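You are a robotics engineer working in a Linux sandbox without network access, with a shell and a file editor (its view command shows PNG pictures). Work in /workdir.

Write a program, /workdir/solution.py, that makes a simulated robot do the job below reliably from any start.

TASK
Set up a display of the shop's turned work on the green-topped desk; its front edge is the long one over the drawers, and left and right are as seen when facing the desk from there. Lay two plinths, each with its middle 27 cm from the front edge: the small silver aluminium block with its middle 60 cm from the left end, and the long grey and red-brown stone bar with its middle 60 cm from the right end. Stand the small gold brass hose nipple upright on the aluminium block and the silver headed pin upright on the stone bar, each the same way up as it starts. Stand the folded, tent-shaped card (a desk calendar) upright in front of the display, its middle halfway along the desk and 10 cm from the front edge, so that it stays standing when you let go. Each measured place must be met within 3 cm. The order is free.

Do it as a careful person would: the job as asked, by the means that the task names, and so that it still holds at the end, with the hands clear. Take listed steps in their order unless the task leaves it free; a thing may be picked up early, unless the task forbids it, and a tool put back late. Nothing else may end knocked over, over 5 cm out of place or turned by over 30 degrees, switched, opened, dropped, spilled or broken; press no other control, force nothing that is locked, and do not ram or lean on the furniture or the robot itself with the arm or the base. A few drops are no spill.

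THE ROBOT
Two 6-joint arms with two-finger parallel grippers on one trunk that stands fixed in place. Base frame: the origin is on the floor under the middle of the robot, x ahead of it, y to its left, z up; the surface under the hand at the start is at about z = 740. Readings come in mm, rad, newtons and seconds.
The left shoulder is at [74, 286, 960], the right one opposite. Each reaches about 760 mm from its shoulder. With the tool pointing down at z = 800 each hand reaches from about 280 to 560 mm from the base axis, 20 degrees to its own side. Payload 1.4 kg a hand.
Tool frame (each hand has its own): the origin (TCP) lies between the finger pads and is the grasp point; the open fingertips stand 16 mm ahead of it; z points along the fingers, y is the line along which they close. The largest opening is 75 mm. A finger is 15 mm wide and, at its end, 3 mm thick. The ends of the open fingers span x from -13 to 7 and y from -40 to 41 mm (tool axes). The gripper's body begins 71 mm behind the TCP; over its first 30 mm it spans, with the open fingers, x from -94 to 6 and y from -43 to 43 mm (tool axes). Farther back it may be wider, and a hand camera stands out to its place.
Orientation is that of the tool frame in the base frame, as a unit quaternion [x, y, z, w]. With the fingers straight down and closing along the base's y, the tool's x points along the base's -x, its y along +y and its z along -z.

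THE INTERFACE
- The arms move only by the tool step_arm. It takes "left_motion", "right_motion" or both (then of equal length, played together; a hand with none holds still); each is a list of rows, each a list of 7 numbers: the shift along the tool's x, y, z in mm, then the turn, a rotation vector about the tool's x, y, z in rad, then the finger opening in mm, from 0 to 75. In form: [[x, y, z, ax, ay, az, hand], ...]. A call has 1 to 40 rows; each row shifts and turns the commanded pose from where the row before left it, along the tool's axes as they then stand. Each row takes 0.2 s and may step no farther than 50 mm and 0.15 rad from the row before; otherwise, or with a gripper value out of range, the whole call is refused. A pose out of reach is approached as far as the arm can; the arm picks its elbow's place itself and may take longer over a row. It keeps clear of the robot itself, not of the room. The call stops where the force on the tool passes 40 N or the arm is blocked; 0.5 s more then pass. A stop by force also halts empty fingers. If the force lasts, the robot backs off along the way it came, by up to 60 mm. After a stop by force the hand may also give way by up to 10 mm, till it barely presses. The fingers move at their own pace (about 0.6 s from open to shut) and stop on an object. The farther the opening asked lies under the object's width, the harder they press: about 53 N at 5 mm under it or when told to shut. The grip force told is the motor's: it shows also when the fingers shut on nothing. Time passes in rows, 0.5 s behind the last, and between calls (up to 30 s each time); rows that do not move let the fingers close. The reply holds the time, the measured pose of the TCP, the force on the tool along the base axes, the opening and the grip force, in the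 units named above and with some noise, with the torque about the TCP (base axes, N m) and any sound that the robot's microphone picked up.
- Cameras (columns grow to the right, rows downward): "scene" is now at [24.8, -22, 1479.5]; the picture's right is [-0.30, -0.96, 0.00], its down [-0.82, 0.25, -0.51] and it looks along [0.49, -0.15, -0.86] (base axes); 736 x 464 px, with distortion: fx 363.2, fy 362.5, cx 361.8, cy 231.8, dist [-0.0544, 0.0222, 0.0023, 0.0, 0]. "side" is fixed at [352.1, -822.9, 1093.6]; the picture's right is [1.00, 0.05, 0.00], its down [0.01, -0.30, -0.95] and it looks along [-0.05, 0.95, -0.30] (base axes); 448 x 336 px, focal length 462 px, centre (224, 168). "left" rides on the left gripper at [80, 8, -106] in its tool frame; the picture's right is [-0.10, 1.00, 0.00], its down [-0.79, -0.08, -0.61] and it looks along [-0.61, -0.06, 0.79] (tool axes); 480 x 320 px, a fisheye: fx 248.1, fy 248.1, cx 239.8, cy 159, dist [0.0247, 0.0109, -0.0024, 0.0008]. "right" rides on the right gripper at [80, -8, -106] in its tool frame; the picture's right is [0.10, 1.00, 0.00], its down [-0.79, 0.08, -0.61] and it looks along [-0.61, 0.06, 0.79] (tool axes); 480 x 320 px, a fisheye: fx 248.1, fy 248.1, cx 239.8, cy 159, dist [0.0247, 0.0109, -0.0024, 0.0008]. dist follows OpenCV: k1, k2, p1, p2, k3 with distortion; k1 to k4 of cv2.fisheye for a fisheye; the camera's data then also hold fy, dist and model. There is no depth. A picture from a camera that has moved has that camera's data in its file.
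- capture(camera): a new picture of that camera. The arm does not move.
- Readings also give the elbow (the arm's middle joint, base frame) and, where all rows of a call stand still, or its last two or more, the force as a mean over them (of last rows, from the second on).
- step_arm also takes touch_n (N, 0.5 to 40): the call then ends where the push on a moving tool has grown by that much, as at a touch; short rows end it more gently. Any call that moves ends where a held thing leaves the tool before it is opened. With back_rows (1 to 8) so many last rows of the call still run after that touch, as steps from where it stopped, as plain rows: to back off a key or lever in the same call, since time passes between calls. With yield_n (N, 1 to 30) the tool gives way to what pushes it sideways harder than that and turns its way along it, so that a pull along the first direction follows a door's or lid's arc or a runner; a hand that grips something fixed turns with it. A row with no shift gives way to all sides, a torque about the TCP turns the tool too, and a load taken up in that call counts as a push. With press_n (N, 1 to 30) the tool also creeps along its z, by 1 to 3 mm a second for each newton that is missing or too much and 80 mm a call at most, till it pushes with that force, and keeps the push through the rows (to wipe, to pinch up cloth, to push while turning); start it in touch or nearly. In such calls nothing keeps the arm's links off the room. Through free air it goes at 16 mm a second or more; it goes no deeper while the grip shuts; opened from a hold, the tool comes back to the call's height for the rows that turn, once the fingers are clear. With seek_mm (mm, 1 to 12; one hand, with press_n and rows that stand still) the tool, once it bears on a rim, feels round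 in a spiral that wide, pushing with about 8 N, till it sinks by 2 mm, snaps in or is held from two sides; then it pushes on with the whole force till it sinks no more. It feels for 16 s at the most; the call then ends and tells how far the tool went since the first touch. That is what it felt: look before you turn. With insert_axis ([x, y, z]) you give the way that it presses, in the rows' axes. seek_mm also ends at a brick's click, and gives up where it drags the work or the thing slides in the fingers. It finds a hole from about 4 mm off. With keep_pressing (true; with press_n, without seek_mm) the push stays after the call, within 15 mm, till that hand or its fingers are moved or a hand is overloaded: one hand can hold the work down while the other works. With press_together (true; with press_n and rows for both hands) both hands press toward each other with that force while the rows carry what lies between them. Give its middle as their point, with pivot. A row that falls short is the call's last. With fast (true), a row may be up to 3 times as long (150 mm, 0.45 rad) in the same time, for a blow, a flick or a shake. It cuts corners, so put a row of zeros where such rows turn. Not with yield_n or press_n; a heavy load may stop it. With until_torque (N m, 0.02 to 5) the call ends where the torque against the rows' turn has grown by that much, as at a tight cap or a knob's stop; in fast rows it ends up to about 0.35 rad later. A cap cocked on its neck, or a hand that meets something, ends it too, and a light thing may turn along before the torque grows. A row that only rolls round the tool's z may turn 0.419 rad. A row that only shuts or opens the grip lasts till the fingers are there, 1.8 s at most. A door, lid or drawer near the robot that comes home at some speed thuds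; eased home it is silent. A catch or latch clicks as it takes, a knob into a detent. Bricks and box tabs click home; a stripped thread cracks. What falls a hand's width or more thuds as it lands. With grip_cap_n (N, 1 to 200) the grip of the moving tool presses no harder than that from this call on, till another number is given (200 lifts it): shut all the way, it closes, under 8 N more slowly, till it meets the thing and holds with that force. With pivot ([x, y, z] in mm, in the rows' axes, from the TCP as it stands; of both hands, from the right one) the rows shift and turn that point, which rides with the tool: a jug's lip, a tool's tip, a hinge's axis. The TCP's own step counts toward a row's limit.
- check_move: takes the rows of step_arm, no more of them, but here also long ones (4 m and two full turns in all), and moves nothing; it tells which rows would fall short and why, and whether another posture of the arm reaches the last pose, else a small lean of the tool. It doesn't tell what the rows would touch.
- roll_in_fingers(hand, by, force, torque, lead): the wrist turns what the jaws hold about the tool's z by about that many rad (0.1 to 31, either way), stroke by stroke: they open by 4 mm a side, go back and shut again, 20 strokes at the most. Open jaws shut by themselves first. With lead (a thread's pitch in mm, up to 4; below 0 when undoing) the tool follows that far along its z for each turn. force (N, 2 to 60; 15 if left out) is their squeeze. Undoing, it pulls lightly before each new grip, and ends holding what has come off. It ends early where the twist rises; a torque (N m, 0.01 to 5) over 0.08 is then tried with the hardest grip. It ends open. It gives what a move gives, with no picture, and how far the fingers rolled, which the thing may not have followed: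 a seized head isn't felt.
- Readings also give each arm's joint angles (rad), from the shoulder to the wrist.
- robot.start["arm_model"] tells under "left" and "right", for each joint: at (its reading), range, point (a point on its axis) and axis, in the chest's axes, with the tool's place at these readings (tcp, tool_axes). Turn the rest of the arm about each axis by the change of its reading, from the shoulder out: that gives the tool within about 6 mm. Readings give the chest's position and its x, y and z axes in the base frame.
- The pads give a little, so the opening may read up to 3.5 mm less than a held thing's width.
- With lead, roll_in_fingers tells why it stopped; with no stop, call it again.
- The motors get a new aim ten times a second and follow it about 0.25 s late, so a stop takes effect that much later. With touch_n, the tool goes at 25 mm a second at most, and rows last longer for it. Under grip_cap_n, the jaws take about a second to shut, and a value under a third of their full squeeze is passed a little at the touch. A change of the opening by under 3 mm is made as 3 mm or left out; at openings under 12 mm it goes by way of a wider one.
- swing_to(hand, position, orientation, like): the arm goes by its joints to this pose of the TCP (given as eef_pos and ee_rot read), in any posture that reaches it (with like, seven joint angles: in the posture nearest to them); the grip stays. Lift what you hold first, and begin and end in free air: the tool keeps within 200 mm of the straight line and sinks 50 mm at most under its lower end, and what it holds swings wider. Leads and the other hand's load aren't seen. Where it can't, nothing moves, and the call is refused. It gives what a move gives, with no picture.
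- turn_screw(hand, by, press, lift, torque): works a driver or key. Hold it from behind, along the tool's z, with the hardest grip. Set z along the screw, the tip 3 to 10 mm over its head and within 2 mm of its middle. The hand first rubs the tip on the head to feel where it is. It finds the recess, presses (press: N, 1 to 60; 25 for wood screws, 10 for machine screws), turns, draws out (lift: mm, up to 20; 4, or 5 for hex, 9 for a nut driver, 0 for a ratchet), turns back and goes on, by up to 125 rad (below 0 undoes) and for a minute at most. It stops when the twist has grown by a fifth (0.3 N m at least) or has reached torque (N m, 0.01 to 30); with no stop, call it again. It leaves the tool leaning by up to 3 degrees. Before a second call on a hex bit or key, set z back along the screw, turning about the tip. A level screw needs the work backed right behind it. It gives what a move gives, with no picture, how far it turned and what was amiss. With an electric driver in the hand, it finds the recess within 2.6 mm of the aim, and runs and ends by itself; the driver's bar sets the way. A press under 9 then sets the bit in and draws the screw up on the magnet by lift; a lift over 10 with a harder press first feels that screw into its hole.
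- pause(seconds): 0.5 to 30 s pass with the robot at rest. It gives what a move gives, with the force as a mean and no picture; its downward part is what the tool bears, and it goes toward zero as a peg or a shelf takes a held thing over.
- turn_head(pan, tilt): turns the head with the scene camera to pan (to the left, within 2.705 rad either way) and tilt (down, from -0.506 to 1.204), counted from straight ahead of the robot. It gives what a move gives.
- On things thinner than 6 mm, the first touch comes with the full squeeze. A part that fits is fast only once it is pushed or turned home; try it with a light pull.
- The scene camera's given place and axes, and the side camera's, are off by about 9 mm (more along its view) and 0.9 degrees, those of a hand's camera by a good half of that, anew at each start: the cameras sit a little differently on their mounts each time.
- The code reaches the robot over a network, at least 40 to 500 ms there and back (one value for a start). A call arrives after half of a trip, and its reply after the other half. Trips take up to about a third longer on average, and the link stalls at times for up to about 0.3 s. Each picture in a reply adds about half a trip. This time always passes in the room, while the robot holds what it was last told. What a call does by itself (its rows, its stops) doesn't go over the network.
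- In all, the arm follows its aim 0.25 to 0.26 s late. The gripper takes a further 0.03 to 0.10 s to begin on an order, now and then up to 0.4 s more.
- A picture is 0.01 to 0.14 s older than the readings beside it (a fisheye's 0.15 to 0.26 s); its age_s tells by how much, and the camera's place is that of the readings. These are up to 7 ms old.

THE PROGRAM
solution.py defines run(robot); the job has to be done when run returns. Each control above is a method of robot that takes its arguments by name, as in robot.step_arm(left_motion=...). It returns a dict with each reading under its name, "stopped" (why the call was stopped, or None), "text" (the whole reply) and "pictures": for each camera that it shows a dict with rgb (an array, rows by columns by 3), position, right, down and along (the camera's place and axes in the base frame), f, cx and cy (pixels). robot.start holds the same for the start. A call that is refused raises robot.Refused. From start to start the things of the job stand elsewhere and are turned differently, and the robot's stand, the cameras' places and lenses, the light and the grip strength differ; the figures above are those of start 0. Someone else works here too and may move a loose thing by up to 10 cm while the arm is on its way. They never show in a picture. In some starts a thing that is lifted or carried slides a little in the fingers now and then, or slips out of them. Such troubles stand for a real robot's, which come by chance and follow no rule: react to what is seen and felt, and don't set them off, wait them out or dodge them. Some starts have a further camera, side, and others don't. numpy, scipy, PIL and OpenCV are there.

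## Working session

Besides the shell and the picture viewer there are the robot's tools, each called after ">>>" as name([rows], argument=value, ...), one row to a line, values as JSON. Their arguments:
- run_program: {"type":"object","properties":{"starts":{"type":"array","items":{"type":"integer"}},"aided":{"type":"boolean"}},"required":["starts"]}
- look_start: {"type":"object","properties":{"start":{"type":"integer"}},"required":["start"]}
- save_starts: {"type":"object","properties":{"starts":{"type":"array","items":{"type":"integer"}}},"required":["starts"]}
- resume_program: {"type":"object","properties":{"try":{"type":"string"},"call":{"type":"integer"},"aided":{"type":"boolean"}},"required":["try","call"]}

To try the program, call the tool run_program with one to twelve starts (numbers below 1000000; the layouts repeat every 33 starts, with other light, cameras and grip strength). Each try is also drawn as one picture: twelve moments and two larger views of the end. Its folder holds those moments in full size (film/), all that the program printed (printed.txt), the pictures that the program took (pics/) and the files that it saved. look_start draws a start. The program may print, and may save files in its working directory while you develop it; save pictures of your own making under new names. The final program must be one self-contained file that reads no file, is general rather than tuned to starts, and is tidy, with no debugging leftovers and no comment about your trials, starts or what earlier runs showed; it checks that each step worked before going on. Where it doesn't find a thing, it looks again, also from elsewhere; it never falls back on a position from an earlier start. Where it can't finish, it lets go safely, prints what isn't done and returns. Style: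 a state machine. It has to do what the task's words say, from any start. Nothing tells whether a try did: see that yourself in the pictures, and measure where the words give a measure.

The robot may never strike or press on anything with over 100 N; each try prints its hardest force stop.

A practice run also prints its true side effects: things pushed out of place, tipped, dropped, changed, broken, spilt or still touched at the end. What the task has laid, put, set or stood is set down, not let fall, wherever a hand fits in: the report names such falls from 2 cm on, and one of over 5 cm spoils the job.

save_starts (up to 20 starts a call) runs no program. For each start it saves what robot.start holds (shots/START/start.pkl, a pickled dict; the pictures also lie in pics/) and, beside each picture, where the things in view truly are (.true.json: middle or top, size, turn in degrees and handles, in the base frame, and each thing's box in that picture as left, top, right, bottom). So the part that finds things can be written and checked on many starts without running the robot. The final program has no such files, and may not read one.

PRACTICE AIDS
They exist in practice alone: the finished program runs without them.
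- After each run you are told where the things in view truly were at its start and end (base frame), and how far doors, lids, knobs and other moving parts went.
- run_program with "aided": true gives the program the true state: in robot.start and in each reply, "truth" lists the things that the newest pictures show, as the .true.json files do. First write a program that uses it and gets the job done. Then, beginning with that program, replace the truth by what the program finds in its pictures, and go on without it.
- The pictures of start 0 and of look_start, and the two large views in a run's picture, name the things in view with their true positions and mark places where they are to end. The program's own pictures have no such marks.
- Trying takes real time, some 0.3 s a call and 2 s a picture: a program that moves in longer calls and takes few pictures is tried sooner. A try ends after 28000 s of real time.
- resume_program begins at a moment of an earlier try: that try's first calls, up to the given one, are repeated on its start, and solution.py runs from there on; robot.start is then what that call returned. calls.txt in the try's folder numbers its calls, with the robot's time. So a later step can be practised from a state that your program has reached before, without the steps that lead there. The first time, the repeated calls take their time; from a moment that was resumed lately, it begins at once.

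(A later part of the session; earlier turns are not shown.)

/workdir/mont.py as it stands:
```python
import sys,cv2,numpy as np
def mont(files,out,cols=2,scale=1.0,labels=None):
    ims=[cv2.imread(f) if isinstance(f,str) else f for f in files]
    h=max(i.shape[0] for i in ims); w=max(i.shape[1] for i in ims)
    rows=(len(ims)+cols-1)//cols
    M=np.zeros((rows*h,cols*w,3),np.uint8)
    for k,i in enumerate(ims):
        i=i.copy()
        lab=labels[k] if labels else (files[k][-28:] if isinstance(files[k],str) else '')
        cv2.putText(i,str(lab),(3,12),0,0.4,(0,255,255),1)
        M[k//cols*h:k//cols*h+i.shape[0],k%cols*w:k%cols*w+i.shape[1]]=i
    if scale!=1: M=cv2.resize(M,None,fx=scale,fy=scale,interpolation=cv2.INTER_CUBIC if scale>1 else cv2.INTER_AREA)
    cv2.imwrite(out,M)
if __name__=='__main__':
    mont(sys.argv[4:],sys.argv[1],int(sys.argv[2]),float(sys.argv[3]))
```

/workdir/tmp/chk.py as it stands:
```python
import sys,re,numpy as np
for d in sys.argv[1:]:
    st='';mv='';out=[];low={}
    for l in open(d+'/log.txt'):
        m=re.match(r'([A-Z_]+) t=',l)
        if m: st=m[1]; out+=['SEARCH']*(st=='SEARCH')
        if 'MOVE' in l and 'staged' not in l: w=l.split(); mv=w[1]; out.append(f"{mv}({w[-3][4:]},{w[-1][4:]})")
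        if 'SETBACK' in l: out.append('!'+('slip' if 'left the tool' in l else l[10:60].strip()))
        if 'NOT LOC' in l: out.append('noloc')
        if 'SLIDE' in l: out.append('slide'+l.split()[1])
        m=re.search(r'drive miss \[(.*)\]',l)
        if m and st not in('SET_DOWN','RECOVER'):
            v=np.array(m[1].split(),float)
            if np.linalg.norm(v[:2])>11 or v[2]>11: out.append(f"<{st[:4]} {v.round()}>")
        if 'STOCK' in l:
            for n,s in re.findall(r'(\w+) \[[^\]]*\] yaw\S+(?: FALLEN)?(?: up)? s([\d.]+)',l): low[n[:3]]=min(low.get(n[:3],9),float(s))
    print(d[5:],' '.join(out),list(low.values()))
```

>>> run_program(starts=[66,67,68,69,70,71,73,75,76,77,78,79], aided=true)

```text
start 66: the program ran to its end; ended at 313 s after 172 calls; force stops 0; side effects: none; picture: runs/015_start66/film.png
truly, at the start (base frame, mm): aluminium block middle [343.0, -46.0, 750.0], turned 51.0 degrees; order desk top top [630.0, -50.0, 740.0], turned -90.0 degrees; oil stone middle [339.0, -253.0, 754.0], turned 90.0 degrees; hose nipple middle [541.0, -12.0, 755.0], turned 141.0 degrees; headed pin middle [470.0, -321.0, 760.0], turned 93.0 degrees; desk calendar middle [362.0, 91.0, 805.0], turned 90.0 degrees; mug middle [408.0, -550.0, 787.0], turned -50.0 degrees; order desk first drawer middle [481.0, 175.0, 623.0], slid to 0.0 (shut 0.0, open 335.0); order desk second drawer middle [481.0, -275.0, 623.0], slid to 0.0 (shut 0.0, open 335.0)
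truly, at the end (base frame, mm): aluminium block middle [574.0, 53.0, 750.0], turned 60.0 degrees; order desk top top [630.0, -50.0, 740.0], turned -90.0 degrees; oil stone middle [572.0, -150.0, 754.0], turned 91.0 degrees; hose nipple middle [571.0, 52.0, 775.0], turned 139.0 degrees; headed pin middle [567.0, -148.0, 788.0], turned 78.0 degrees; desk calendar middle [402.0, -48.0, 805.0], turned 90.0 degrees; mug middle [408.0, -550.0, 787.0], turned -50.0 degrees; hole punch lever middle [450.0, 448.0, 798.0], turned to -0.0 degrees (shut 0.0, open 16.0)
truly, parts that move: order desk first drawer slides from 0 (shut) to 335 (open) mm: 0 at the start, 0 to 0 on the way, 0 at the end; order desk second drawer slides from 0 (shut) to 335 (open) mm: 0 at the start, 0 to 0 on the way, 0 at the end; hole punch lever turns from 0 (shut) to 16 (open) degrees: -0 at the start, -0 to -0 on the way, -0 at the end; desk phone zero key slides from 0 (shut) to 2 (open) mm: -0 at the start, -0 to -0 on the way, -0 at the end; desk phone nine key slides from 0 (shut) to 2 (open) mm: -0 at the start, -0 to -0 on the way, -0 at the end
The display is set up.

start 67: the program ran to its end; ended at 297 s after 182 calls; force stops 0; side effects: none; picture: runs/015_start67/film.png
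truly, at the start (base frame, mm): aluminium block middle [350.0, 20.0, 750.0], turned -7.0 degrees; order desk top top [530.0, 0.0, 740.0], turned -90.0 degrees; oil stone middle [348.0, -82.0, 754.0], turned 90.0 degrees; hose nipple middle [594.0, -45.0, 755.0], turned 175.0 degrees; headed pin middle [503.0, -391.0, 760.0], turned -15.0 degrees; desk calendar middle [338.0, 341.0, 805.0], turned 90.0 degrees; order desk second drawer middle [381.0, -225.0, 623.0], slid to 0.0 (shut 0.0, open 335.0); mug middle [447.0, -500.0, 787.0], turned -50.0 degrees; order desk first drawer middle [381.0, 225.0, 623.0], slid to 0.0 (shut 0.0, open 335.0); pencil middle [703.0, -144.0, 829.0], turned -29.0 degrees; pen middle [706.0, -175.0, 815.0], turned 29.0 degrees; ring binder middle [680.0, 264.0, 899.0], turned -90.0 degrees; pen middle [729.0, -188.0, 815.0], turned 91.0 degrees; hole punch lever middle [350.0, 498.0, 798.0], turned to -0.0 degrees (shut 0.0, open 16.0); handset middle [677.0, -416.0, 806.0], turned -103.0 degrees; marker pen middle [733.0, -143.0, 811.0], turned 17.0 degrees
truly, at the end (base frame, mm): aluminium block middle [468.0, 98.0, 750.0], turned -87.0 degrees; order desk top top [530.0, 0.0, 740.0], turned -90.0 degrees; oil stone middle [471.0, -98.0, 754.0], turned 90.0 degrees; hose nipple middle [476.0, 103.0, 775.0], turned 179.0 degrees; headed pin middle [469.0, -99.0, 788.0], turned 0.0 degrees; desk calendar middle [304.0, -2.0, 805.0], turned 91.0 degrees; hole punch lever middle [350.0, 498.0, 798.0], turned to -0.0 degrees (shut 0.0, open 16.0); hole punch middle [360.0, 500.0, 759.0], turned -78.0 degrees; mug middle [447.0, -500.0, 787.0], turned -50.0 degrees
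truly, parts that move: order desk second drawer slides from 0 (shut) to 335 (open) mm: 0 at the start, 0 to 0 on the way, 0 at the end; order desk first drawer slides from 0 (shut) to 335 (open) mm: 0 at the start, 0 to 0 on the way, 0 at the end; hole punch lever turns from 0 (shut) to 16 (open) degrees: -0 at the start, -0 to -0 on the way, -0 at the end; desk phone zero key slides from 0 (shut) to 2 (open) mm: -0 at the start, -0 to -0 on the way, -0 at the end; desk phone nine key slides from 0 (shut) to 2 (open) mm: -0 at the start, -0 to -0 on the way, -0 at the end
APPROACH: the aluminium block is not where it was
The display is set up.

start 68: the program ran to its end; ended at 330 s after 206 calls; force stops 0; side effects: none; picture: runs/015_start68/film.png
truly, at the start (base frame, mm): aluminium block middle [464.0, 22.0, 750.0], turned 118.0 degrees; order desk top top [630.0, 0.0, 740.0], turned -90.0 degrees; oil stone middle [470.0, -106.0, 754.0], turned 90.0 degrees; hose nipple middle [607.0, 15.0, 755.0], turned 56.0 degrees; headed pin middle [615.0, -404.0, 760.0], turned 5.0 degrees; desk calendar middle [390.0, 239.0, 805.0], turned 90.0 degrees; order desk second drawer middle [481.0, -225.0, 623.0], slid to 0.0 (shut 0.0, open 335.0); mug middle [533.0, -500.0, 787.0], turned -50.0 degrees; order desk first drawer middle [481.0, 225.0, 623.0], slid to 0.0 (shut 0.0, open 335.0); hole punch lever middle [450.0, 498.0, 798.0], turned to -0.0 degrees (shut 0.0, open 16.0); pencil middle [803.0, -144.0, 829.0], turned -29.0 degrees
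truly, at the end (base frame, mm): aluminium block middle [576.0, 101.0, 750.0], turned 90.0 degrees; order desk top top [630.0, 0.0, 740.0], turned -90.0 degrees; oil stone middle [576.0, -103.0, 754.0], turned 90.0 degrees; hose nipple middle [578.0, 99.0, 775.0], turned 44.0 degrees; headed pin middle [581.0, -102.0, 788.0], turned 16.0 degrees; desk calendar middle [402.0, -1.0, 805.0], turned 90.0 degrees; hole punch lever middle [450.0, 498.0, 798.0], turned to -0.0 degrees (shut 0.0, open 16.0)
truly, parts that move: order desk second drawer slides from 0 (shut) to 335 (open) mm: 0 at the start, 0 to 0 on the way, 0 at the end; order desk first drawer slides from 0 (shut) to 335 (open) mm: 0 at the start, 0 to 0 on the way, 0 at the end; hole punch lever turns from 0 (shut) to 16 (open) degrees: -0 at the start, -0 to -0 on the way, -0 at the end; desk phone zero key slides from 0 (shut) to 2 (open) mm: -0 at the start, -0 to -0 on the way, -0 at the end; desk phone nine key slides from 0 (shut) to 2 (open) mm: -0 at the start, -0 to -0 on the way, -0 at the end
APPROACH: the stone bar is not where it was
The display is set up.

start 69: the program ran to its end; ended at 306 s after 188 calls; force stops 0; side effects: none; picture: runs/015_start69/film.png
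truly, at the start (base frame, mm): aluminium block middle [319.0, -114.0, 750.0], turned 7.0 degrees; order desk top top [580.0, -50.0, 740.0], turned -90.0 degrees; oil stone middle [341.0, -367.0, 754.0], turned 90.0 degrees; hose nipple middle [357.0, -168.0, 755.0], turned -24.0 degrees; headed pin middle [509.0, -460.0, 760.0], turned 60.0 degrees; desk calendar middle [350.0, 63.0, 805.0], turned 90.0 degrees; order desk first drawer middle [431.0, 175.0, 623.0], slid to 0.0 (shut 0.0, open 335.0); order desk second drawer middle [431.0, -275.0, 623.0], slid to 0.0 (shut 0.0, open 335.0); mug middle [410.0, -641.0, 787.0], turned -50.0 degrees
truly, at the end (base frame, mm): aluminium block middle [525.0, 50.0, 750.0], turned 46.0 degrees; order desk top top [580.0, -50.0, 740.0], turned -90.0 degrees; oil stone middle [522.0, -150.0, 754.0], turned 89.0 degrees; hose nipple middle [524.0, 51.0, 775.0], turned -25.0 degrees; headed pin middle [520.0, -149.0, 788.0], turned 60.0 degrees; desk calendar middle [355.0, -50.0, 805.0], turned 90.0 degrees; hole punch lever middle [400.0, 448.0, 798.0], turned to -0.0 degrees (shut 0.0, open 16.0); mug middle [410.0, -641.0, 787.0], turned -50.0 degrees; hole punch middle [410.0, 450.0, 759.0], turned -78.0 degrees
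truly, parts that move: order desk first drawer slides from 0 (shut) to 335 (open) mm: 0 at the start, 0 to 0 on the way, 0 at the end; order desk second drawer slides from 0 (shut) to 335 (open) mm: 0 at the start, 0 to 0 on the way, 0 at the end; hole punch lever turns from 0 (shut) to 16 (open) degrees: -0 at the start, -0 to -0 on the way, -0 at the end; desk phone zero key slides from 0 (shut) to 2 (open) mm: -0 at the start, -0 to -0 on the way, -0 at the end; desk phone nine key slides from 0 (shut) to 2 (open) mm: -0 at the start, -0 to -0 on the way, -0 at the end
The display is set up.

start 70: the program ran to its end; ended at 433 s after 227 calls; force stops 0; side effects: none; picture: runs/015_start70/film.png
truly, at the start (base frame, mm): aluminium block middle [344.0, 28.0, 750.0], turned -155.0 degrees; order desk top top [630.0, 0.0, 740.0], turned -90.0 degrees; oil stone middle [348.0, -89.0, 754.0], turned 90.0 degrees; hose nipple middle [334.0, 108.0, 755.0], turned -12.0 degrees; headed pin middle [385.0, -180.0, 760.0], turned -12.0 degrees; desk calendar middle [443.0, 200.0, 805.0], turned 90.0 degrees; order desk first drawer middle [481.0, 225.0, 623.0], slid to 0.0 (shut 0.0, open 335.0); mug middle [403.0, -500.0, 787.0], turned -50.0 degrees; order desk second drawer middle [481.0, -225.0, 623.0], slid to 0.0 (shut 0.0, open 335.0); hole punch lever middle [450.0, 498.0, 798.0], turned to -0.0 degrees (shut 0.0, open 16.0)
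truly, at the end (base frame, mm): aluminium block middle [575.0, 100.0, 750.0], turned -75.0 degrees; order desk top top [630.0, 0.0, 740.0], turned -90.0 degrees; oil stone middle [575.0, -99.0, 754.0], turned 90.0 degrees; hose nipple middle [572.0, 101.0, 775.0], turned -41.0 degrees; headed pin middle [572.0, -100.0, 788.0], turned 18.0 degrees; desk calendar middle [400.0, 1.0, 805.0], turned 89.0 degrees; mug middle [403.0, -500.0, 787.0], turned -50.0 degrees; hole punch lever middle [450.0, 498.0, 798.0], turned to -0.0 degrees (shut 0.0, open 16.0)
truly, parts that move: order desk first drawer slides from 0 (shut) to 335 (open) mm: 0 at the start, 0 to 0 on the way, 0 at the end; order desk second drawer slides from 0 (shut) to 335 (open) mm: 0 at the start, 0 to 0 on the way, 0 at the end; hole punch lever turns from 0 (shut) to 16 (open) degrees: -0 at the start, -0 to -0 on the way, -0 at the end; desk phone zero key slides from 0 (shut) to 2 (open) mm: -0 at the start, -0 to -0 on the way, -0 at the end
CARRY: the left arm stopped: stopped in row 20 (left hand): the held thing left the tool; the commanded pose is now the measured one
CARRY: the left arm stopped: stopped in row 11 (left hand): the held thing left the tool; the commanded pose is now the measured one
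The display is set up.

start 71: the program ran to its end; ended at 280 s after 167 calls; force stops 0; side effects: none; picture: runs/015_start71/film.png
truly, at the start (base frame, mm): aluminium block middle [366.0, 148.0, 750.0], turned 3.0 degrees; order desk top top [580.0, 50.0, 740.0], turned -90.0 degrees; oil stone middle [344.0, -87.0, 754.0], turned 90.0 degrees; hose nipple middle [402.0, -5.0, 755.0], turned 135.0 degrees; headed pin middle [463.0, -302.0, 760.0], turned -110.0 degrees; desk calendar middle [449.0, 387.0, 805.0], turned 90.0 degrees; order desk first drawer middle [431.0, 275.0, 623.0], slid to 0.0 (shut 0.0, open 335.0); order desk second drawer middle [431.0, -175.0, 623.0], slid to 0.0 (shut 0.0, open 335.0); ring binder middle [730.0, 314.0, 899.0], turned -90.0 degrees; hole punch lever middle [400.0, 548.0, 798.0], turned to -0.0 degrees (shut 0.0, open 16.0); mug middle [410.0, -482.0, 787.0], turned -50.0 degrees; hole punch middle [410.0, 550.0, 759.0], turned -78.0 degrees; ring binder middle [730.0, 394.0, 899.0], turned -90.0 degrees; pencil middle [753.0, -94.0, 829.0], turned -29.0 degrees; pen middle [756.0, -125.0, 815.0], turned 29.0 degrees
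truly, at the end (base frame, mm): aluminium block middle [524.0, 147.0, 750.0], turned -91.0 degrees; order desk top top [580.0, 50.0, 740.0], turned -90.0 degrees; oil stone middle [521.0, -52.0, 754.0], turned 90.0 degrees; hose nipple middle [521.0, 147.0, 775.0], turned 131.0 degrees; headed pin middle [519.0, -51.0, 788.0], turned -110.0 degrees; desk calendar middle [353.0, 49.0, 805.0], turned 90.0 degrees; hole punch lever middle [400.0, 548.0, 798.0], turned to -0.0 degrees (shut 0.0, open 16.0); mug middle [410.0, -482.0, 787.0], turned -50.0 degrees; hole punch middle [410.0, 550.0, 759.0], turned -78.0 degrees
truly, parts that move: order desk first drawer slides from 0 (shut) to 335 (open) mm: 0 at the start, 0 to 0 on the way, 0 at the end; order desk second drawer slides from 0 (shut) to 335 (open) mm: 0 at the start, 0 to 0 on the way, 0 at the end; hole punch lever turns from 0 (shut) to 16 (open) degrees: -0 at the start, -0 to -0 on the way, -0 at the end; desk phone zero key slides from 0 (shut) to 2 (open) mm: -0 at the start, -0 to -0 on the way, -0 at the end; desk phone nine key slides from 0 (shut) to 2 (open) mm: -0 at the start, -0 to -0 on the way, -0 at the end
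The display is set up.

start 73: the program ran to its end; ended at 348 s after 199 calls; force stops 0; side effects: none; picture: runs/015_start73/film.png
truly, at the start (base frame, mm): aluminium block middle [286.0, -133.0, 750.0], turned 64.0 degrees; order desk top top [530.0, 0.0, 740.0], turned -90.0 degrees; oil stone middle [291.0, -313.0, 754.0], turned 90.0 degrees; hose nipple middle [460.0, -190.0, 755.0], turned 149.0 degrees; headed pin middle [411.0, -360.0, 760.0], turned 38.0 degrees; desk calendar middle [345.0, 210.0, 805.0], turned 90.0 degrees; order desk second drawer middle [381.0, -225.0, 623.0], slid to 0.0 (shut 0.0, open 335.0); order desk first drawer middle [381.0, 225.0, 623.0], slid to 0.0 (shut 0.0, open 335.0); pencil middle [703.0, -144.0, 829.0], turned -29.0 degrees; pen middle [706.0, -175.0, 815.0], turned 29.0 degrees; mug middle [360.0, -632.0, 787.0], turned -50.0 degrees; handset middle [677.0, -416.0, 806.0], turned -103.0 degrees; pen middle [729.0, -188.0, 815.0], turned 91.0 degrees; desk phone zero key middle [621.0, -506.0, 778.0], slid to -0.0 (shut 0.0, open 2.0); marker pen middle [733.0, -143.0, 811.0], turned 17.0 degrees
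truly, at the end (base frame, mm): aluminium block middle [472.0, 91.0, 750.0], turned 90.0 degrees; order desk top top [530.0, 0.0, 740.0], turned -90.0 degrees; oil stone middle [475.0, -100.0, 754.0], turned 89.0 degrees; hose nipple middle [470.0, 92.0, 775.0], turned 153.0 degrees; headed pin middle [476.0, -100.0, 788.0], turned 34.0 degrees; desk calendar middle [304.0, 4.0, 805.0], turned 90.0 degrees; hole punch lever middle [350.0, 498.0, 798.0], turned to -0.0 degrees (shut 0.0, open 16.0); mug middle [360.0, -632.0, 787.0], turned -50.0 degrees; hole punch middle [360.0, 500.0, 759.0], turned -78.0 degrees
truly, parts that move: order desk second drawer slides from 0 (shut) to 335 (open) mm: 0 at the start, 0 to 0 on the way, 0 at the end; order desk first drawer slides from 0 (shut) to 335 (open) mm: 0 at the start, 0 to 0 on the way, 0 at the end; desk phone zero key slides from 0 (shut) to 2 (open) mm: -0 at the start, -0 to -0 on the way, -0 at the end; hole punch lever turns from 0 (shut) to 16 (open) degrees: -0 at the start, -0 to -0 on the way, -0 at the end; desk phone nine key slides from 0 (shut) to 2 (open) mm: -0 at the start, -0 to -0 on the way, -0 at the end
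CARRY: the left arm stopped: stopped in row 10 (left hand): the held thing left the tool; the commanded pose is now the measured one
The display is set up.

start 75: the program ran to its end; ended at 313 s after 173 calls; force stops 0; side effects: none; picture: runs/015_start75/film.png
truly, at the start (base frame, mm): aluminium block middle [363.0, -32.0, 750.0], turned 80.0 degrees; order desk top top [530.0, 0.0, 740.0], turned -90.0 degrees; oil stone middle [359.0, -150.0, 754.0], turned 90.0 degrees; hose nipple middle [577.0, 89.0, 755.0], turned 21.0 degrees; headed pin middle [575.0, -282.0, 760.0], turned -136.0 degrees; desk calendar middle [390.0, 225.0, 805.0], turned 90.0 degrees; order desk second drawer middle [381.0, -225.0, 623.0], slid to 0.0 (shut 0.0, open 335.0); mug middle [456.0, -500.0, 787.0], turned -50.0 degrees; order desk first drawer middle [381.0, 225.0, 623.0], slid to 0.0 (shut 0.0, open 335.0); pencil middle [703.0, -144.0, 829.0], turned -29.0 degrees; pen middle [706.0, -175.0, 815.0], turned 29.0 degrees; handset middle [677.0, -416.0, 806.0], turned -103.0 degrees; ring binder middle [680.0, 264.0, 899.0], turned -90.0 degrees; pen middle [729.0, -188.0, 815.0], turned 91.0 degrees; marker pen middle [733.0, -143.0, 811.0], turned 17.0 degrees; pen pot middle [731.0, -160.0, 789.0], turned -90.0 degrees
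truly, at the end (base frame, mm): aluminium block middle [476.0, 102.0, 750.0], turned 90.0 degrees; order desk top top [530.0, 0.0, 740.0], turned -90.0 degrees; oil stone middle [471.0, -101.0, 754.0], turned 90.0 degrees; hose nipple middle [473.0, 103.0, 775.0], turned 28.0 degrees; headed pin middle [470.0, -100.0, 788.0], turned -143.0 degrees; desk calendar middle [306.0, -3.0, 805.0], turned 89.0 degrees; hole punch lever middle [350.0, 498.0, 798.0], turned to -0.0 degrees (shut 0.0, open 16.0); hole punch middle [360.0, 500.0, 759.0], turned -78.0 degrees; mug middle [456.0, -500.0, 787.0], turned -50.0 degrees
truly, parts that move: order desk second drawer slides from 0 (shut) to 335 (open) mm: 0 at the start, 0 to 0 on the way, 0 at the end; order desk first drawer slides from 0 (shut) to 335 (open) mm: 0 at the start, 0 to 0 on the way, 0 at the end; hole punch lever turns from 0 (shut) to 16 (open) degrees: -0 at the start, -0 to -0 on the way, -0 at the end; desk phone zero key slides from 0 (shut) to 2 (open) mm: -0 at the start, -0 to -0 on the way, -0 at the end
The display is set up.

start 76: the program ran to its end; ended at 263 s after 167 calls; force stops 0; side effects: none; picture: runs/015_start76/film.png
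truly, at the start (base frame, mm): aluminium block middle [303.0, -75.0, 750.0], turned 0.0 degrees; order desk top top [580.0, 0.0, 740.0], turned -90.0 degrees; oil stone middle [315.0, -216.0, 754.0], turned 90.0 degrees; hose nipple middle [452.0, -229.0, 755.0], turned -25.0 degrees; headed pin middle [548.0, -290.0, 760.0], turned -46.0 degrees; desk calendar middle [306.0, 123.0, 805.0], turned 90.0 degrees; order desk second drawer middle [431.0, -225.0, 623.0], slid to 0.0 (shut 0.0, open 335.0); order desk first drawer middle [431.0, 225.0, 623.0], slid to 0.0 (shut 0.0, open 335.0); mug middle [410.0, -625.0, 787.0], turned -50.0 degrees; hole punch lever middle [400.0, 498.0, 798.0], turned to -0.0 degrees (shut 0.0, open 16.0); ring binder middle [730.0, 264.0, 899.0], turned -90.0 degrees
truly, at the end (base frame, mm): aluminium block middle [523.0, 102.0, 750.0], turned 75.0 degrees; order desk top top [580.0, 0.0, 740.0], turned -90.0 degrees; oil stone middle [522.0, -98.0, 754.0], turned 90.0 degrees; hose nipple middle [524.0, 104.0, 775.0], turned -19.0 degrees; headed pin middle [522.0, -100.0, 788.0], turned -47.0 degrees; desk calendar middle [352.0, -1.0, 805.0], turned 90.0 degrees; hole punch lever middle [400.0, 498.0, 798.0], turned to -0.0 degrees (shut 0.0, open 16.0); mug middle [410.0, -625.0, 787.0], turned -50.0 degrees; hole punch middle [410.0, 500.0, 759.0], turned -78.0 degrees
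truly, parts that move: order desk second drawer slides from 0 (shut) to 335 (open) mm: 0 at the start, 0 to 0 on the way, 0 at the end; order desk first drawer slides from 0 (shut) to 335 (open) mm: 0 at the start, 0 to 0 on the way, 0 at the end; hole punch lever turns from 0 (shut) to 16 (open) degrees: -0 at the start, -0 to -0 on the way, -0 at the end; desk phone zero key slides from 0 (shut) to 2 (open) mm: -0 at the start, -0 to -0 on the way, -0 at the end; desk phone nine key slides from 0 (shut) to 2 (open) mm: -0 at the start, -0 to -0 on the way, -0 at the end
The display is set up.

start 77: the program ran to its end; ended at 352 s after 207 calls; force stops 0; side effects: none; picture: runs/015_start77/film.png
truly, at the start (base frame, mm): aluminium block middle [339.0, 29.0, 750.0], turned 155.0 degrees; order desk top top [630.0, 0.0, 740.0], turned -90.0 degrees; oil stone middle [331.0, -148.0, 754.0], turned 90.0 degrees; hose nipple middle [440.0, -72.0, 755.0], turned 153.0 degrees; headed pin middle [392.0, -212.0, 760.0], turned 136.0 degrees; desk calendar middle [470.0, 231.0, 805.0], turned 90.0 degrees; mug middle [400.0, -500.0, 787.0], turned -50.0 degrees; order desk second drawer middle [481.0, -225.0, 623.0], slid to 0.0 (shut 0.0, open 335.0); order desk first drawer middle [481.0, 225.0, 623.0], slid to 0.0 (shut 0.0, open 335.0); hole punch lever middle [450.0, 498.0, 798.0], turned to -0.0 degrees (shut 0.0, open 16.0)
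truly, at the end (base frame, mm): aluminium block middle [573.0, 100.0, 750.0], turned 104.0 degrees; order desk top top [630.0, 0.0, 740.0], turned -90.0 degrees; oil stone middle [565.0, -99.0, 754.0], turned -89.0 degrees; hose nipple middle [573.0, 98.0, 775.0], turned 146.0 degrees; headed pin middle [562.0, -102.0, 788.0], turned 106.0 degrees; desk calendar middle [402.0, -1.0, 805.0], turned 90.0 degrees; mug middle [400.0, -500.0, 787.0], turned -50.0 degrees; hole punch lever middle [450.0, 498.0, 798.0], turned to -0.0 degrees (shut 0.0, open 16.0)
truly, parts that move: order desk second drawer slides from 0 (shut) to 335 (open) mm: 0 at the start, 0 to 0 on the way, 0 at the end; order desk first drawer slides from 0 (shut) to 335 (open) mm: 0 at the start, 0 to 0 on the way, 0 at the end; hole punch lever turns from 0 (shut) to 16 (open) degrees: -0 at the start, -0 to -0 on the way, -0 at the end; desk phone zero key slides from 0 (shut) to 2 (open) mm: -0 at the start, -0 to -0 on the way, -0 at the end
APPROACH: the aluminium block is not where it was
APPROACH: the stone bar is not where it was
The display is set up.

start 78: the program ran to its end; ended at 266 s after 170 calls; force stops 0; side effects: none; picture: runs/015_start78/film.png
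truly, at the start (base frame, mm): aluminium block middle [287.0, 31.0, 750.0], turned 57.0 degrees; order desk top top [530.0, 0.0, 740.0], turned -90.0 degrees; oil stone middle [276.0, -216.0, 754.0], turned 90.0 degrees; hose nipple middle [268.0, -77.0, 755.0], turned 40.0 degrees; headed pin middle [446.0, -260.0, 760.0], turned -51.0 degrees; desk calendar middle [344.0, 276.0, 805.0], turned 90.0 degrees; order desk first drawer middle [381.0, 225.0, 623.0], slid to 0.0 (shut 0.0, open 335.0); order desk second drawer middle [381.0, -225.0, 623.0], slid to 0.0 (shut 0.0, open 335.0); ring binder middle [680.0, 264.0, 899.0], turned -90.0 degrees; mug middle [360.0, -572.0, 787.0], turned -50.0 degrees; hole punch lever middle [350.0, 498.0, 798.0], turned to -0.0 degrees (shut 0.0, open 16.0); pencil middle [703.0, -144.0, 829.0], turned -29.0 degrees; pen middle [706.0, -175.0, 815.0], turned 29.0 degrees; ring binder middle [680.0, 344.0, 899.0], turned -90.0 degrees; hole punch middle [360.0, 500.0, 759.0], turned -78.0 degrees; handset middle [677.0, -416.0, 806.0], turned -103.0 degrees
truly, at the end (base frame, mm): aluminium block middle [474.0, 98.0, 750.0], turned 90.0 degrees; order desk top top [530.0, 0.0, 740.0], turned -90.0 degrees; oil stone middle [470.0, -97.0, 754.0], turned 89.0 degrees; hose nipple middle [475.0, 97.0, 775.0], turned 51.0 degrees; headed pin middle [469.0, -94.0, 788.0], turned -52.0 degrees; desk calendar middle [302.0, 0.0, 805.0], turned 91.0 degrees; hole punch lever middle [350.0, 498.0, 798.0], turned to -0.0 degrees (shut 0.0, open 16.0); mug middle [360.0, -572.0, 787.0], turned -50.0 degrees; hole punch middle [360.0, 500.0, 759.0], turned -78.0 degrees
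truly, parts that move: order desk first drawer slides from 0 (shut) to 335 (open) mm: 0 at the start, 0 to 0 on the way, 0 at the end; order desk second drawer slides from 0 (shut) to 335 (open) mm: 0 at the start, 0 to 0 on the way, 0 at the end; hole punch lever turns from 0 (shut) to 16 (open) degrees: -0 at the start, -0 to -0 on the way, -0 at the end; desk phone zero key slides from 0 (shut) to 2 (open) mm: -0 at the start, -0 to -0 on the way, -0 at the end; desk phone nine key slides from 0 (shut) to 2 (open) mm: -0 at the start, -0 to -0 on the way, -0 at the end
The display is set up.

start 79: the program ran to its end; ended at 393 s after 208 calls; force stops 0; side effects: none; picture: runs/015_start79/film.png
truly, at the start (base frame, mm): aluminium block middle [349.0, 95.0, 750.0], turned -34.0 degrees; order desk top top [580.0, 50.0, 740.0], turned -90.0 degrees; oil stone middle [332.0, -94.0, 754.0], turned 90.0 degrees; hose nipple middle [511.0, 73.0, 755.0], turned 161.0 degrees; headed pin middle [605.0, -266.0, 760.0], turned 113.0 degrees; desk calendar middle [340.0, 266.0, 805.0], turned 90.0 degrees; order desk second drawer middle [431.0, -175.0, 623.0], slid to 0.0 (shut 0.0, open 335.0); order desk first drawer middle [431.0, 275.0, 623.0], slid to 0.0 (shut 0.0, open 335.0); ring binder middle [730.0, 314.0, 899.0], turned -90.0 degrees; hole punch lever middle [400.0, 548.0, 798.0], turned to -0.0 degrees (shut 0.0, open 16.0); hole punch middle [410.0, 550.0, 759.0], turned -78.0 degrees; ring binder middle [730.0, 394.0, 899.0], turned -90.0 degrees; mug middle [410.0, -516.0, 787.0], turned -50.0 degrees; pencil middle [753.0, -93.0, 829.0], turned -29.0 degrees
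truly, at the end (base frame, mm): aluminium block middle [524.0, 150.0, 750.0], turned -90.0 degrees; order desk top top [580.0, 50.0, 740.0], turned -90.0 degrees; oil stone middle [521.0, -51.0, 754.0], turned 90.0 degrees; hose nipple middle [521.0, 150.0, 775.0], turned 158.0 degrees; headed pin middle [521.0, -47.0, 788.0], turned 113.0 degrees; desk calendar middle [353.0, 47.0, 805.0], turned -90.0 degrees; mug middle [410.0, -516.0, 787.0], turned -50.0 degrees; hole punch lever middle [400.0, 548.0, 798.0], turned to -0.0 degrees (shut 0.0, open 16.0); hole punch middle [410.0, 550.0, 759.0], turned -78.0 degrees
truly, parts that move: order desk second drawer slides from 0 (shut) to 335 (open) mm: 0 at the start, 0 to 0 on the way, 0 at the end; order desk first drawer slides from 0 (shut) to 335 (open) mm: 0 at the start, 0 to 0 on the way, 0 at the end; hole punch lever turns from 0 (shut) to 16 (open) degrees: -0 at the start, -0 to -0 on the way, -0 at the end; desk phone zero key slides from 0 (shut) to 2 (open) mm: -0 at the start, -0 to -0 on the way, -0 at the end; desk phone nine key slides from 0 (shut) to 2 (open) mm: -0 at the start, -0 to -0 on the way, -0 at the end
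CARRY: the left arm stopped: stopped in row 2 (left hand): the held thing left the tool; the commanded pose is now the measured one
GRASP: the fingers are 30 mm apart on the desk calendar
The display is set up.
```

```bash
cd /workdir; python tmp/chk.py runs/015*; grep -v "drive" runs/015_start79/log.txt | tail -n 75
```

```text
015_start66 bar(-15,1.9) block(46,2.6) noloc nipple(24,1.3) slide4.5 pin(-15,1.5) calendar(12,0.8) [0.53, 0.68, 0.77, 0.56, 0.71]
015_start67 bar(0,1.4) block(0,1.6) !the aluminium block is not where it was block(-15,2.0) nipple(36,1.6) pin(-15,1.4) calendar(0,0.9) [0.66, 0.61, 0.79, 0.57, 0.54]
015_start68 block(24,2.1) bar(-15,2.0) <APPR [ 1. -0. 22.]> !the stone bar is not where it was bar(36,2.3) nipple(36,1.6) slide4.5 pin(36,2.0) slide3.0 calendar(0,0.9) [0.6, 0.68, 0.75, 0.58, 0.71]
015_start69 bar(0,1.6) slide4.5 block(-15,2.3) slide9.0 nipple(24,1.3) pin(12,1.4) calendar(0,0.8) [0.66, 0.65, 0.83, 0.61, 0.77]
015_start70 block(24,2.2) slide4.5 nipple(24,1.3) !slip nipple(24,1.3) bar(36,2.3) pin(-15,1.6) calendar(0,0.9) !slip calendar(24,1.4) [0.64, 0.68, 0.8, 0.58, 0.7]
015_start71 block(0,1.7) bar(12,1.7) slide4.5 nipple(0,1.0) pin(12,1.4) calendar(0,0.9) [0.64, 0.62, 0.85, 0.56, 0.73]
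015_start73 block(0,1.4) slide7.5 nipple(24,1.3) bar(0,1.5) pin(0,1.3) calendar(0,0.8) !slip calendar(24,1.0) [0.62, 0.63, 0.84, 0.54, 0.72]
015_start75 block(0,1.4) bar(0,1.5) nipple(24,1.3) pin(12,1.4) calendar(0,0.8) [0.67, 0.65, 0.84, 0.53, 0.77]
015_start76 bar(12,1.5) slide4.5 block(0,1.8) nipple(36,1.6) pin(12,1.4) calendar(0,0.8) [0.67, 0.58, 0.76, 0.52, 0.77]
015_start77 block(24,1.8) !the aluminium block is not where it was block(24,2.2) nipple(24,1.3) bar(36,2.3) !the stone bar is not where it was bar(-15,3.8) pin(-15,1.6) calendar(0,0.9) [0.58, 0.65, 0.81, 0.58, 0.71]
015_start78 block(0,1.5) bar(0,1.5) nipple(0,0.9) pin(0,1.3) calendar(0,0.9) [0.69, 0.57, 0.77, 0.58, 0.68]
015_start79 block(0,1.5) bar(24,1.7) slide4.5 nipple(12,1.0) pin(36,2.0) calendar(0,0.9) !slip calendar(46,2.0) !the fingers are 30 mm apart on the desk calendar calendar(0,1.6) slide7.5 [0.65, 0.55, 0.79, 0.55, 0.74]
    look 41 ok [515. -53. 811.] op 12.9 mount [-0.7  5.5 -1.9] held err(world) [-1.3 -0.9  0.7]
SET_DOWN t=225 real=371
      TRUE headed pin [522.0, -46.0, 788.0] yaw 113.0 tilt 1 [768.0, 808.0]
      TRUE headed pin [520.0, -47.0, 788.0] yaw 113.0 tilt 0 [768.0, 808.0]
WITHDRAW t=230 real=379
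    look 42 ok [499. -59. 865.] op 39.9 mount [-0.5  5.5 -1.9] 
SURVEY t=239 real=389
  STOCK block [523. 149.] yaw270 s0.70 err[-0.5 -1.5] | bar [520. -49.] yaw270 s0.69 err[-0.5  1.5] | nipple [521. 151.] yaw27 up s0.84 err[0.5 0.5] | pin [520. -47.] yaw0 up s0.66 err[-0.5 -0.5] | calendar [341. 266.] yaw-90 s0.76 err[1.  0.2]
PLAN t=242 real=399
  MOVE calendar [341. 266.] yaw-90 s0.76 err[1.  0.2] -> [356.  51.] yaw270 tilt0.0 left lean0 op48 cost0.9
APPROACH t=242 real=401
    look 45 ok [342. 265. 959.] op 48.1 mount [-1.1 -1.   4.2] 
    look 46 ok [341. 266. 931.] op 48.1 mount [-1.1 -1.   4.2] 
    fit 1 calendar [340. 269.] yaw-90 s0.87 err[0.3 3.2]
    fit 3 calendar [340. 268.] yaw-90 s0.83 err[0.3 1.6]
    look 47 ok [340. 269. 858.] op 48.1 mount [-1.1 -1.   4.4] 
    fit 1 calendar [340. 278.] yaw-90 s0.80 err[ 0.3 12.4]
    fit 3 calendar [340. 269.] yaw-90 s0.85 err[0.3 3. ]
GRASP t=261 real=427
CARRY t=268 real=434
      TRUE desk calendar [338.0, 269.0, 805.0] yaw 91.0 tilt 0 [740.0, 870.0]
      STOPPED stopped in row 2 (left hand): the held thing left the tool; the commanded pose is now the measured one
  SETBACK the left arm stopped: stopped in row 2 (left hand): the held thing left the tool; the commanded pose is now the measured one
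RECOVER t=270 real=436
WITHDRAW t=272 real=440
    look 48 ok [339. 273. 944.] op 47.5 mount [-1.2 -1.   4.3] 
SURVEY t=281 real=451
  STOCK block [523. 152.] yaw270 s0.68 err[-0.5  1.8] | bar [521. -49.] yaw270 s0.68 err[0.2 2.2] | nipple [523. 151.] yaw19 up s0.85 err[1.9 1.2] | pin [518. -45.] yaw0 up s0.72 err[-2.6  1.5] | calendar [338. 271.] yaw-89 s0.78 err[0.4 1.6]
PLAN t=285 real=463
  MOVE calendar [338. 271.] yaw-89 s0.78 err[0.4 1.6] -> [356.  51.] yaw270 tilt0.0 right lean46 op48 cost2.0
APPROACH t=285 real=465
    look 51 ok [338. 239. 946.] op 47.9 mount [-0.4  5.5 -2.2] 
    look 52 ok [339. 238. 916.] op 47.9 mount [-0.2  5.6 -2.1] 
    fit 1 calendar [343. 256.] yaw-84 s0.45 err[  5.4 -12.6]
    fit 3 calendar [338. 269.] yaw-89 s0.56 err[-0.3  0.2]
    look 53 ok [343. 262. 858.] op 47.9 mount [-0.1  5.6 -2.2] 
    fit 1 calendar [336. 254.] yaw-90 s0.38 err[ -2.4 -14.7]
    fit 3 calendar [336. 254.] yaw-90 s0.42 err[ -2.4 -14.7]
GRASP t=313 real=498
      TRUE desk calendar [334.0, 269.0, 805.0] yaw 90.0 tilt 0 [740.0, 870.0]
  SETBACK the fingers are 30 mm apart on the desk calendar
RECOVER t=318 real=504
WITHDRAW t=320 real=508
    look 54 ok [332. 215. 911.] op 48.1 mount [ 0.2  5.5 -2.3] 
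SURVEY t=330 real=519
  STOCK block [524. 149.] yaw273 s0.66 err[ 0.1 -0.9] | bar [520. -49.] yaw270 s0.66 err[-0.5  1.5] | nipple [522. 151.] yaw23 up s0.81 err[1.2 1.2] | pin [518. -46.] yaw0 up s0.72 err[-2.6  0.8] | calendar [335. 271.] yaw-90 s0.74 err[1.4 1.6]
PLAN t=334 real=530
  MOVE calendar [335. 271.] yaw-90 s0.74 err[1.4 1.6] -> [356.  51.] yaw90 tilt0.0 left lean0 op48 cost1.6
APPROACH t=334 real=534
    look 57 ok [335. 270. 960.] op 47.5 mount [-1.1 -1.   4.3] 
    look 58 ok [336. 271. 930.] op 47.5 mount [-1.1 -1.   4.3] 
    fit 1 calendar [334. 269.] yaw-90 s0.77 err[0.  0.2]
    fit 3 calendar [334. 269.] yaw-90 s0.76 err[ 0.  -0.5]
    look 59 ok [335. 266. 859.] op 47.5 mount [-1.1 -1.   4.3] 
    fit 1 calendar [334. 269.] yaw-90 s0.72 err[0.  0.2]
    fit 3 calendar [334. 269.] yaw-90 s0.76 err[0.  0.2]
GRASP t=353 real=557
CARRY t=359 real=564
      TRUE desk calendar [330.0, 270.0, 818.0] yaw 90.0 tilt 1 [752.0, 884.0]
    look 60 ok [331. 267. 872.] op 22.3 mount [-1.1 -1.   4.3] held err(world) [0.1 2.5 0.6]
      TRUE desk calendar [336.0, 257.0, 820.0] yaw 75.0 tilt 1 [755.0, 886.0]
    look 61 ok [335. 254. 874.] op 22.3 mount [-1.1 -1.   4.3] held err(world) [1.2 1.5 0.6]
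      TRUE desk calendar [352.0, 102.0, 814.0] yaw -45.0 tilt 1 [748.0, 880.0]
    look 62 ok [349. 105. 872.] op 19.8 mount [-1.1 -1.   4.3] held err(world) [ 1.8 -2.3 -3.8]
      TRUE desk calendar [354.0, 46.0, 812.0] yaw -90.0 tilt 0 [746.0, 877.0]
    look 63 ok [354.  49. 874.] op 17.6 mount [-1.1 -1.   4.3] held err(world) [ 0.2 -2.3 -7.3]
    SLIDE 7.5
      TRUE desk calendar [353.0, 47.0, 817.0] yaw -90.0 tilt 0 [751.0, 882.0]
SET_DOWN t=376 real=592
      TRUE desk calendar [353.0, 47.0, 805.0] yaw -90.0 tilt 0 [740.0, 870.0]
WITHDRAW t=380 real=598
    look 64 ok [354.  51. 935.] op 47.5 mount [-1.1 -1.   4.3] 
SURVEY t=389 real=607
  STOCK block [524. 151.] yaw268 s0.65 err[0.1 1.1] | bar [520. -49.] yaw270 s0.67 err[-0.5  1.5] | nipple [522. 151.] yaw11 up s0.83 err[1.2 1.2] | pin [518. -47.] yaw0 up s0.71 err[-3.3  0.1] | calendar [353.  47.] yaw89 s0.85 err[ 0.5 -0.1]
PLAN t=392 real=617
```

```bash
cd /workdir && cat tmp/v.py; python tmp/v.py runs/015_start79 3 1.3 51 52 53 54 47 59
```

```text
import sys,pickle; sys.path[:0]=['/workdir']
from mont import *
L=pickle.load(open(sys.argv[1]+'/log.pkl','rb'))
idx=[int(a) for a in sys.argv[4:]]
def im(l):
    a=l['pic']['rgb'][...,::-1]
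    return (a[:260,70:410] if l['cam']!='scene' else a).copy()
mont([im(L[i]) for i in idx],'/workdir/tmp/a.png',int(sys.argv[2]),float(sys.argv[3]),[f"{i} {L[i]['cam']} {L[i]['tag']}" for i in idx])
```

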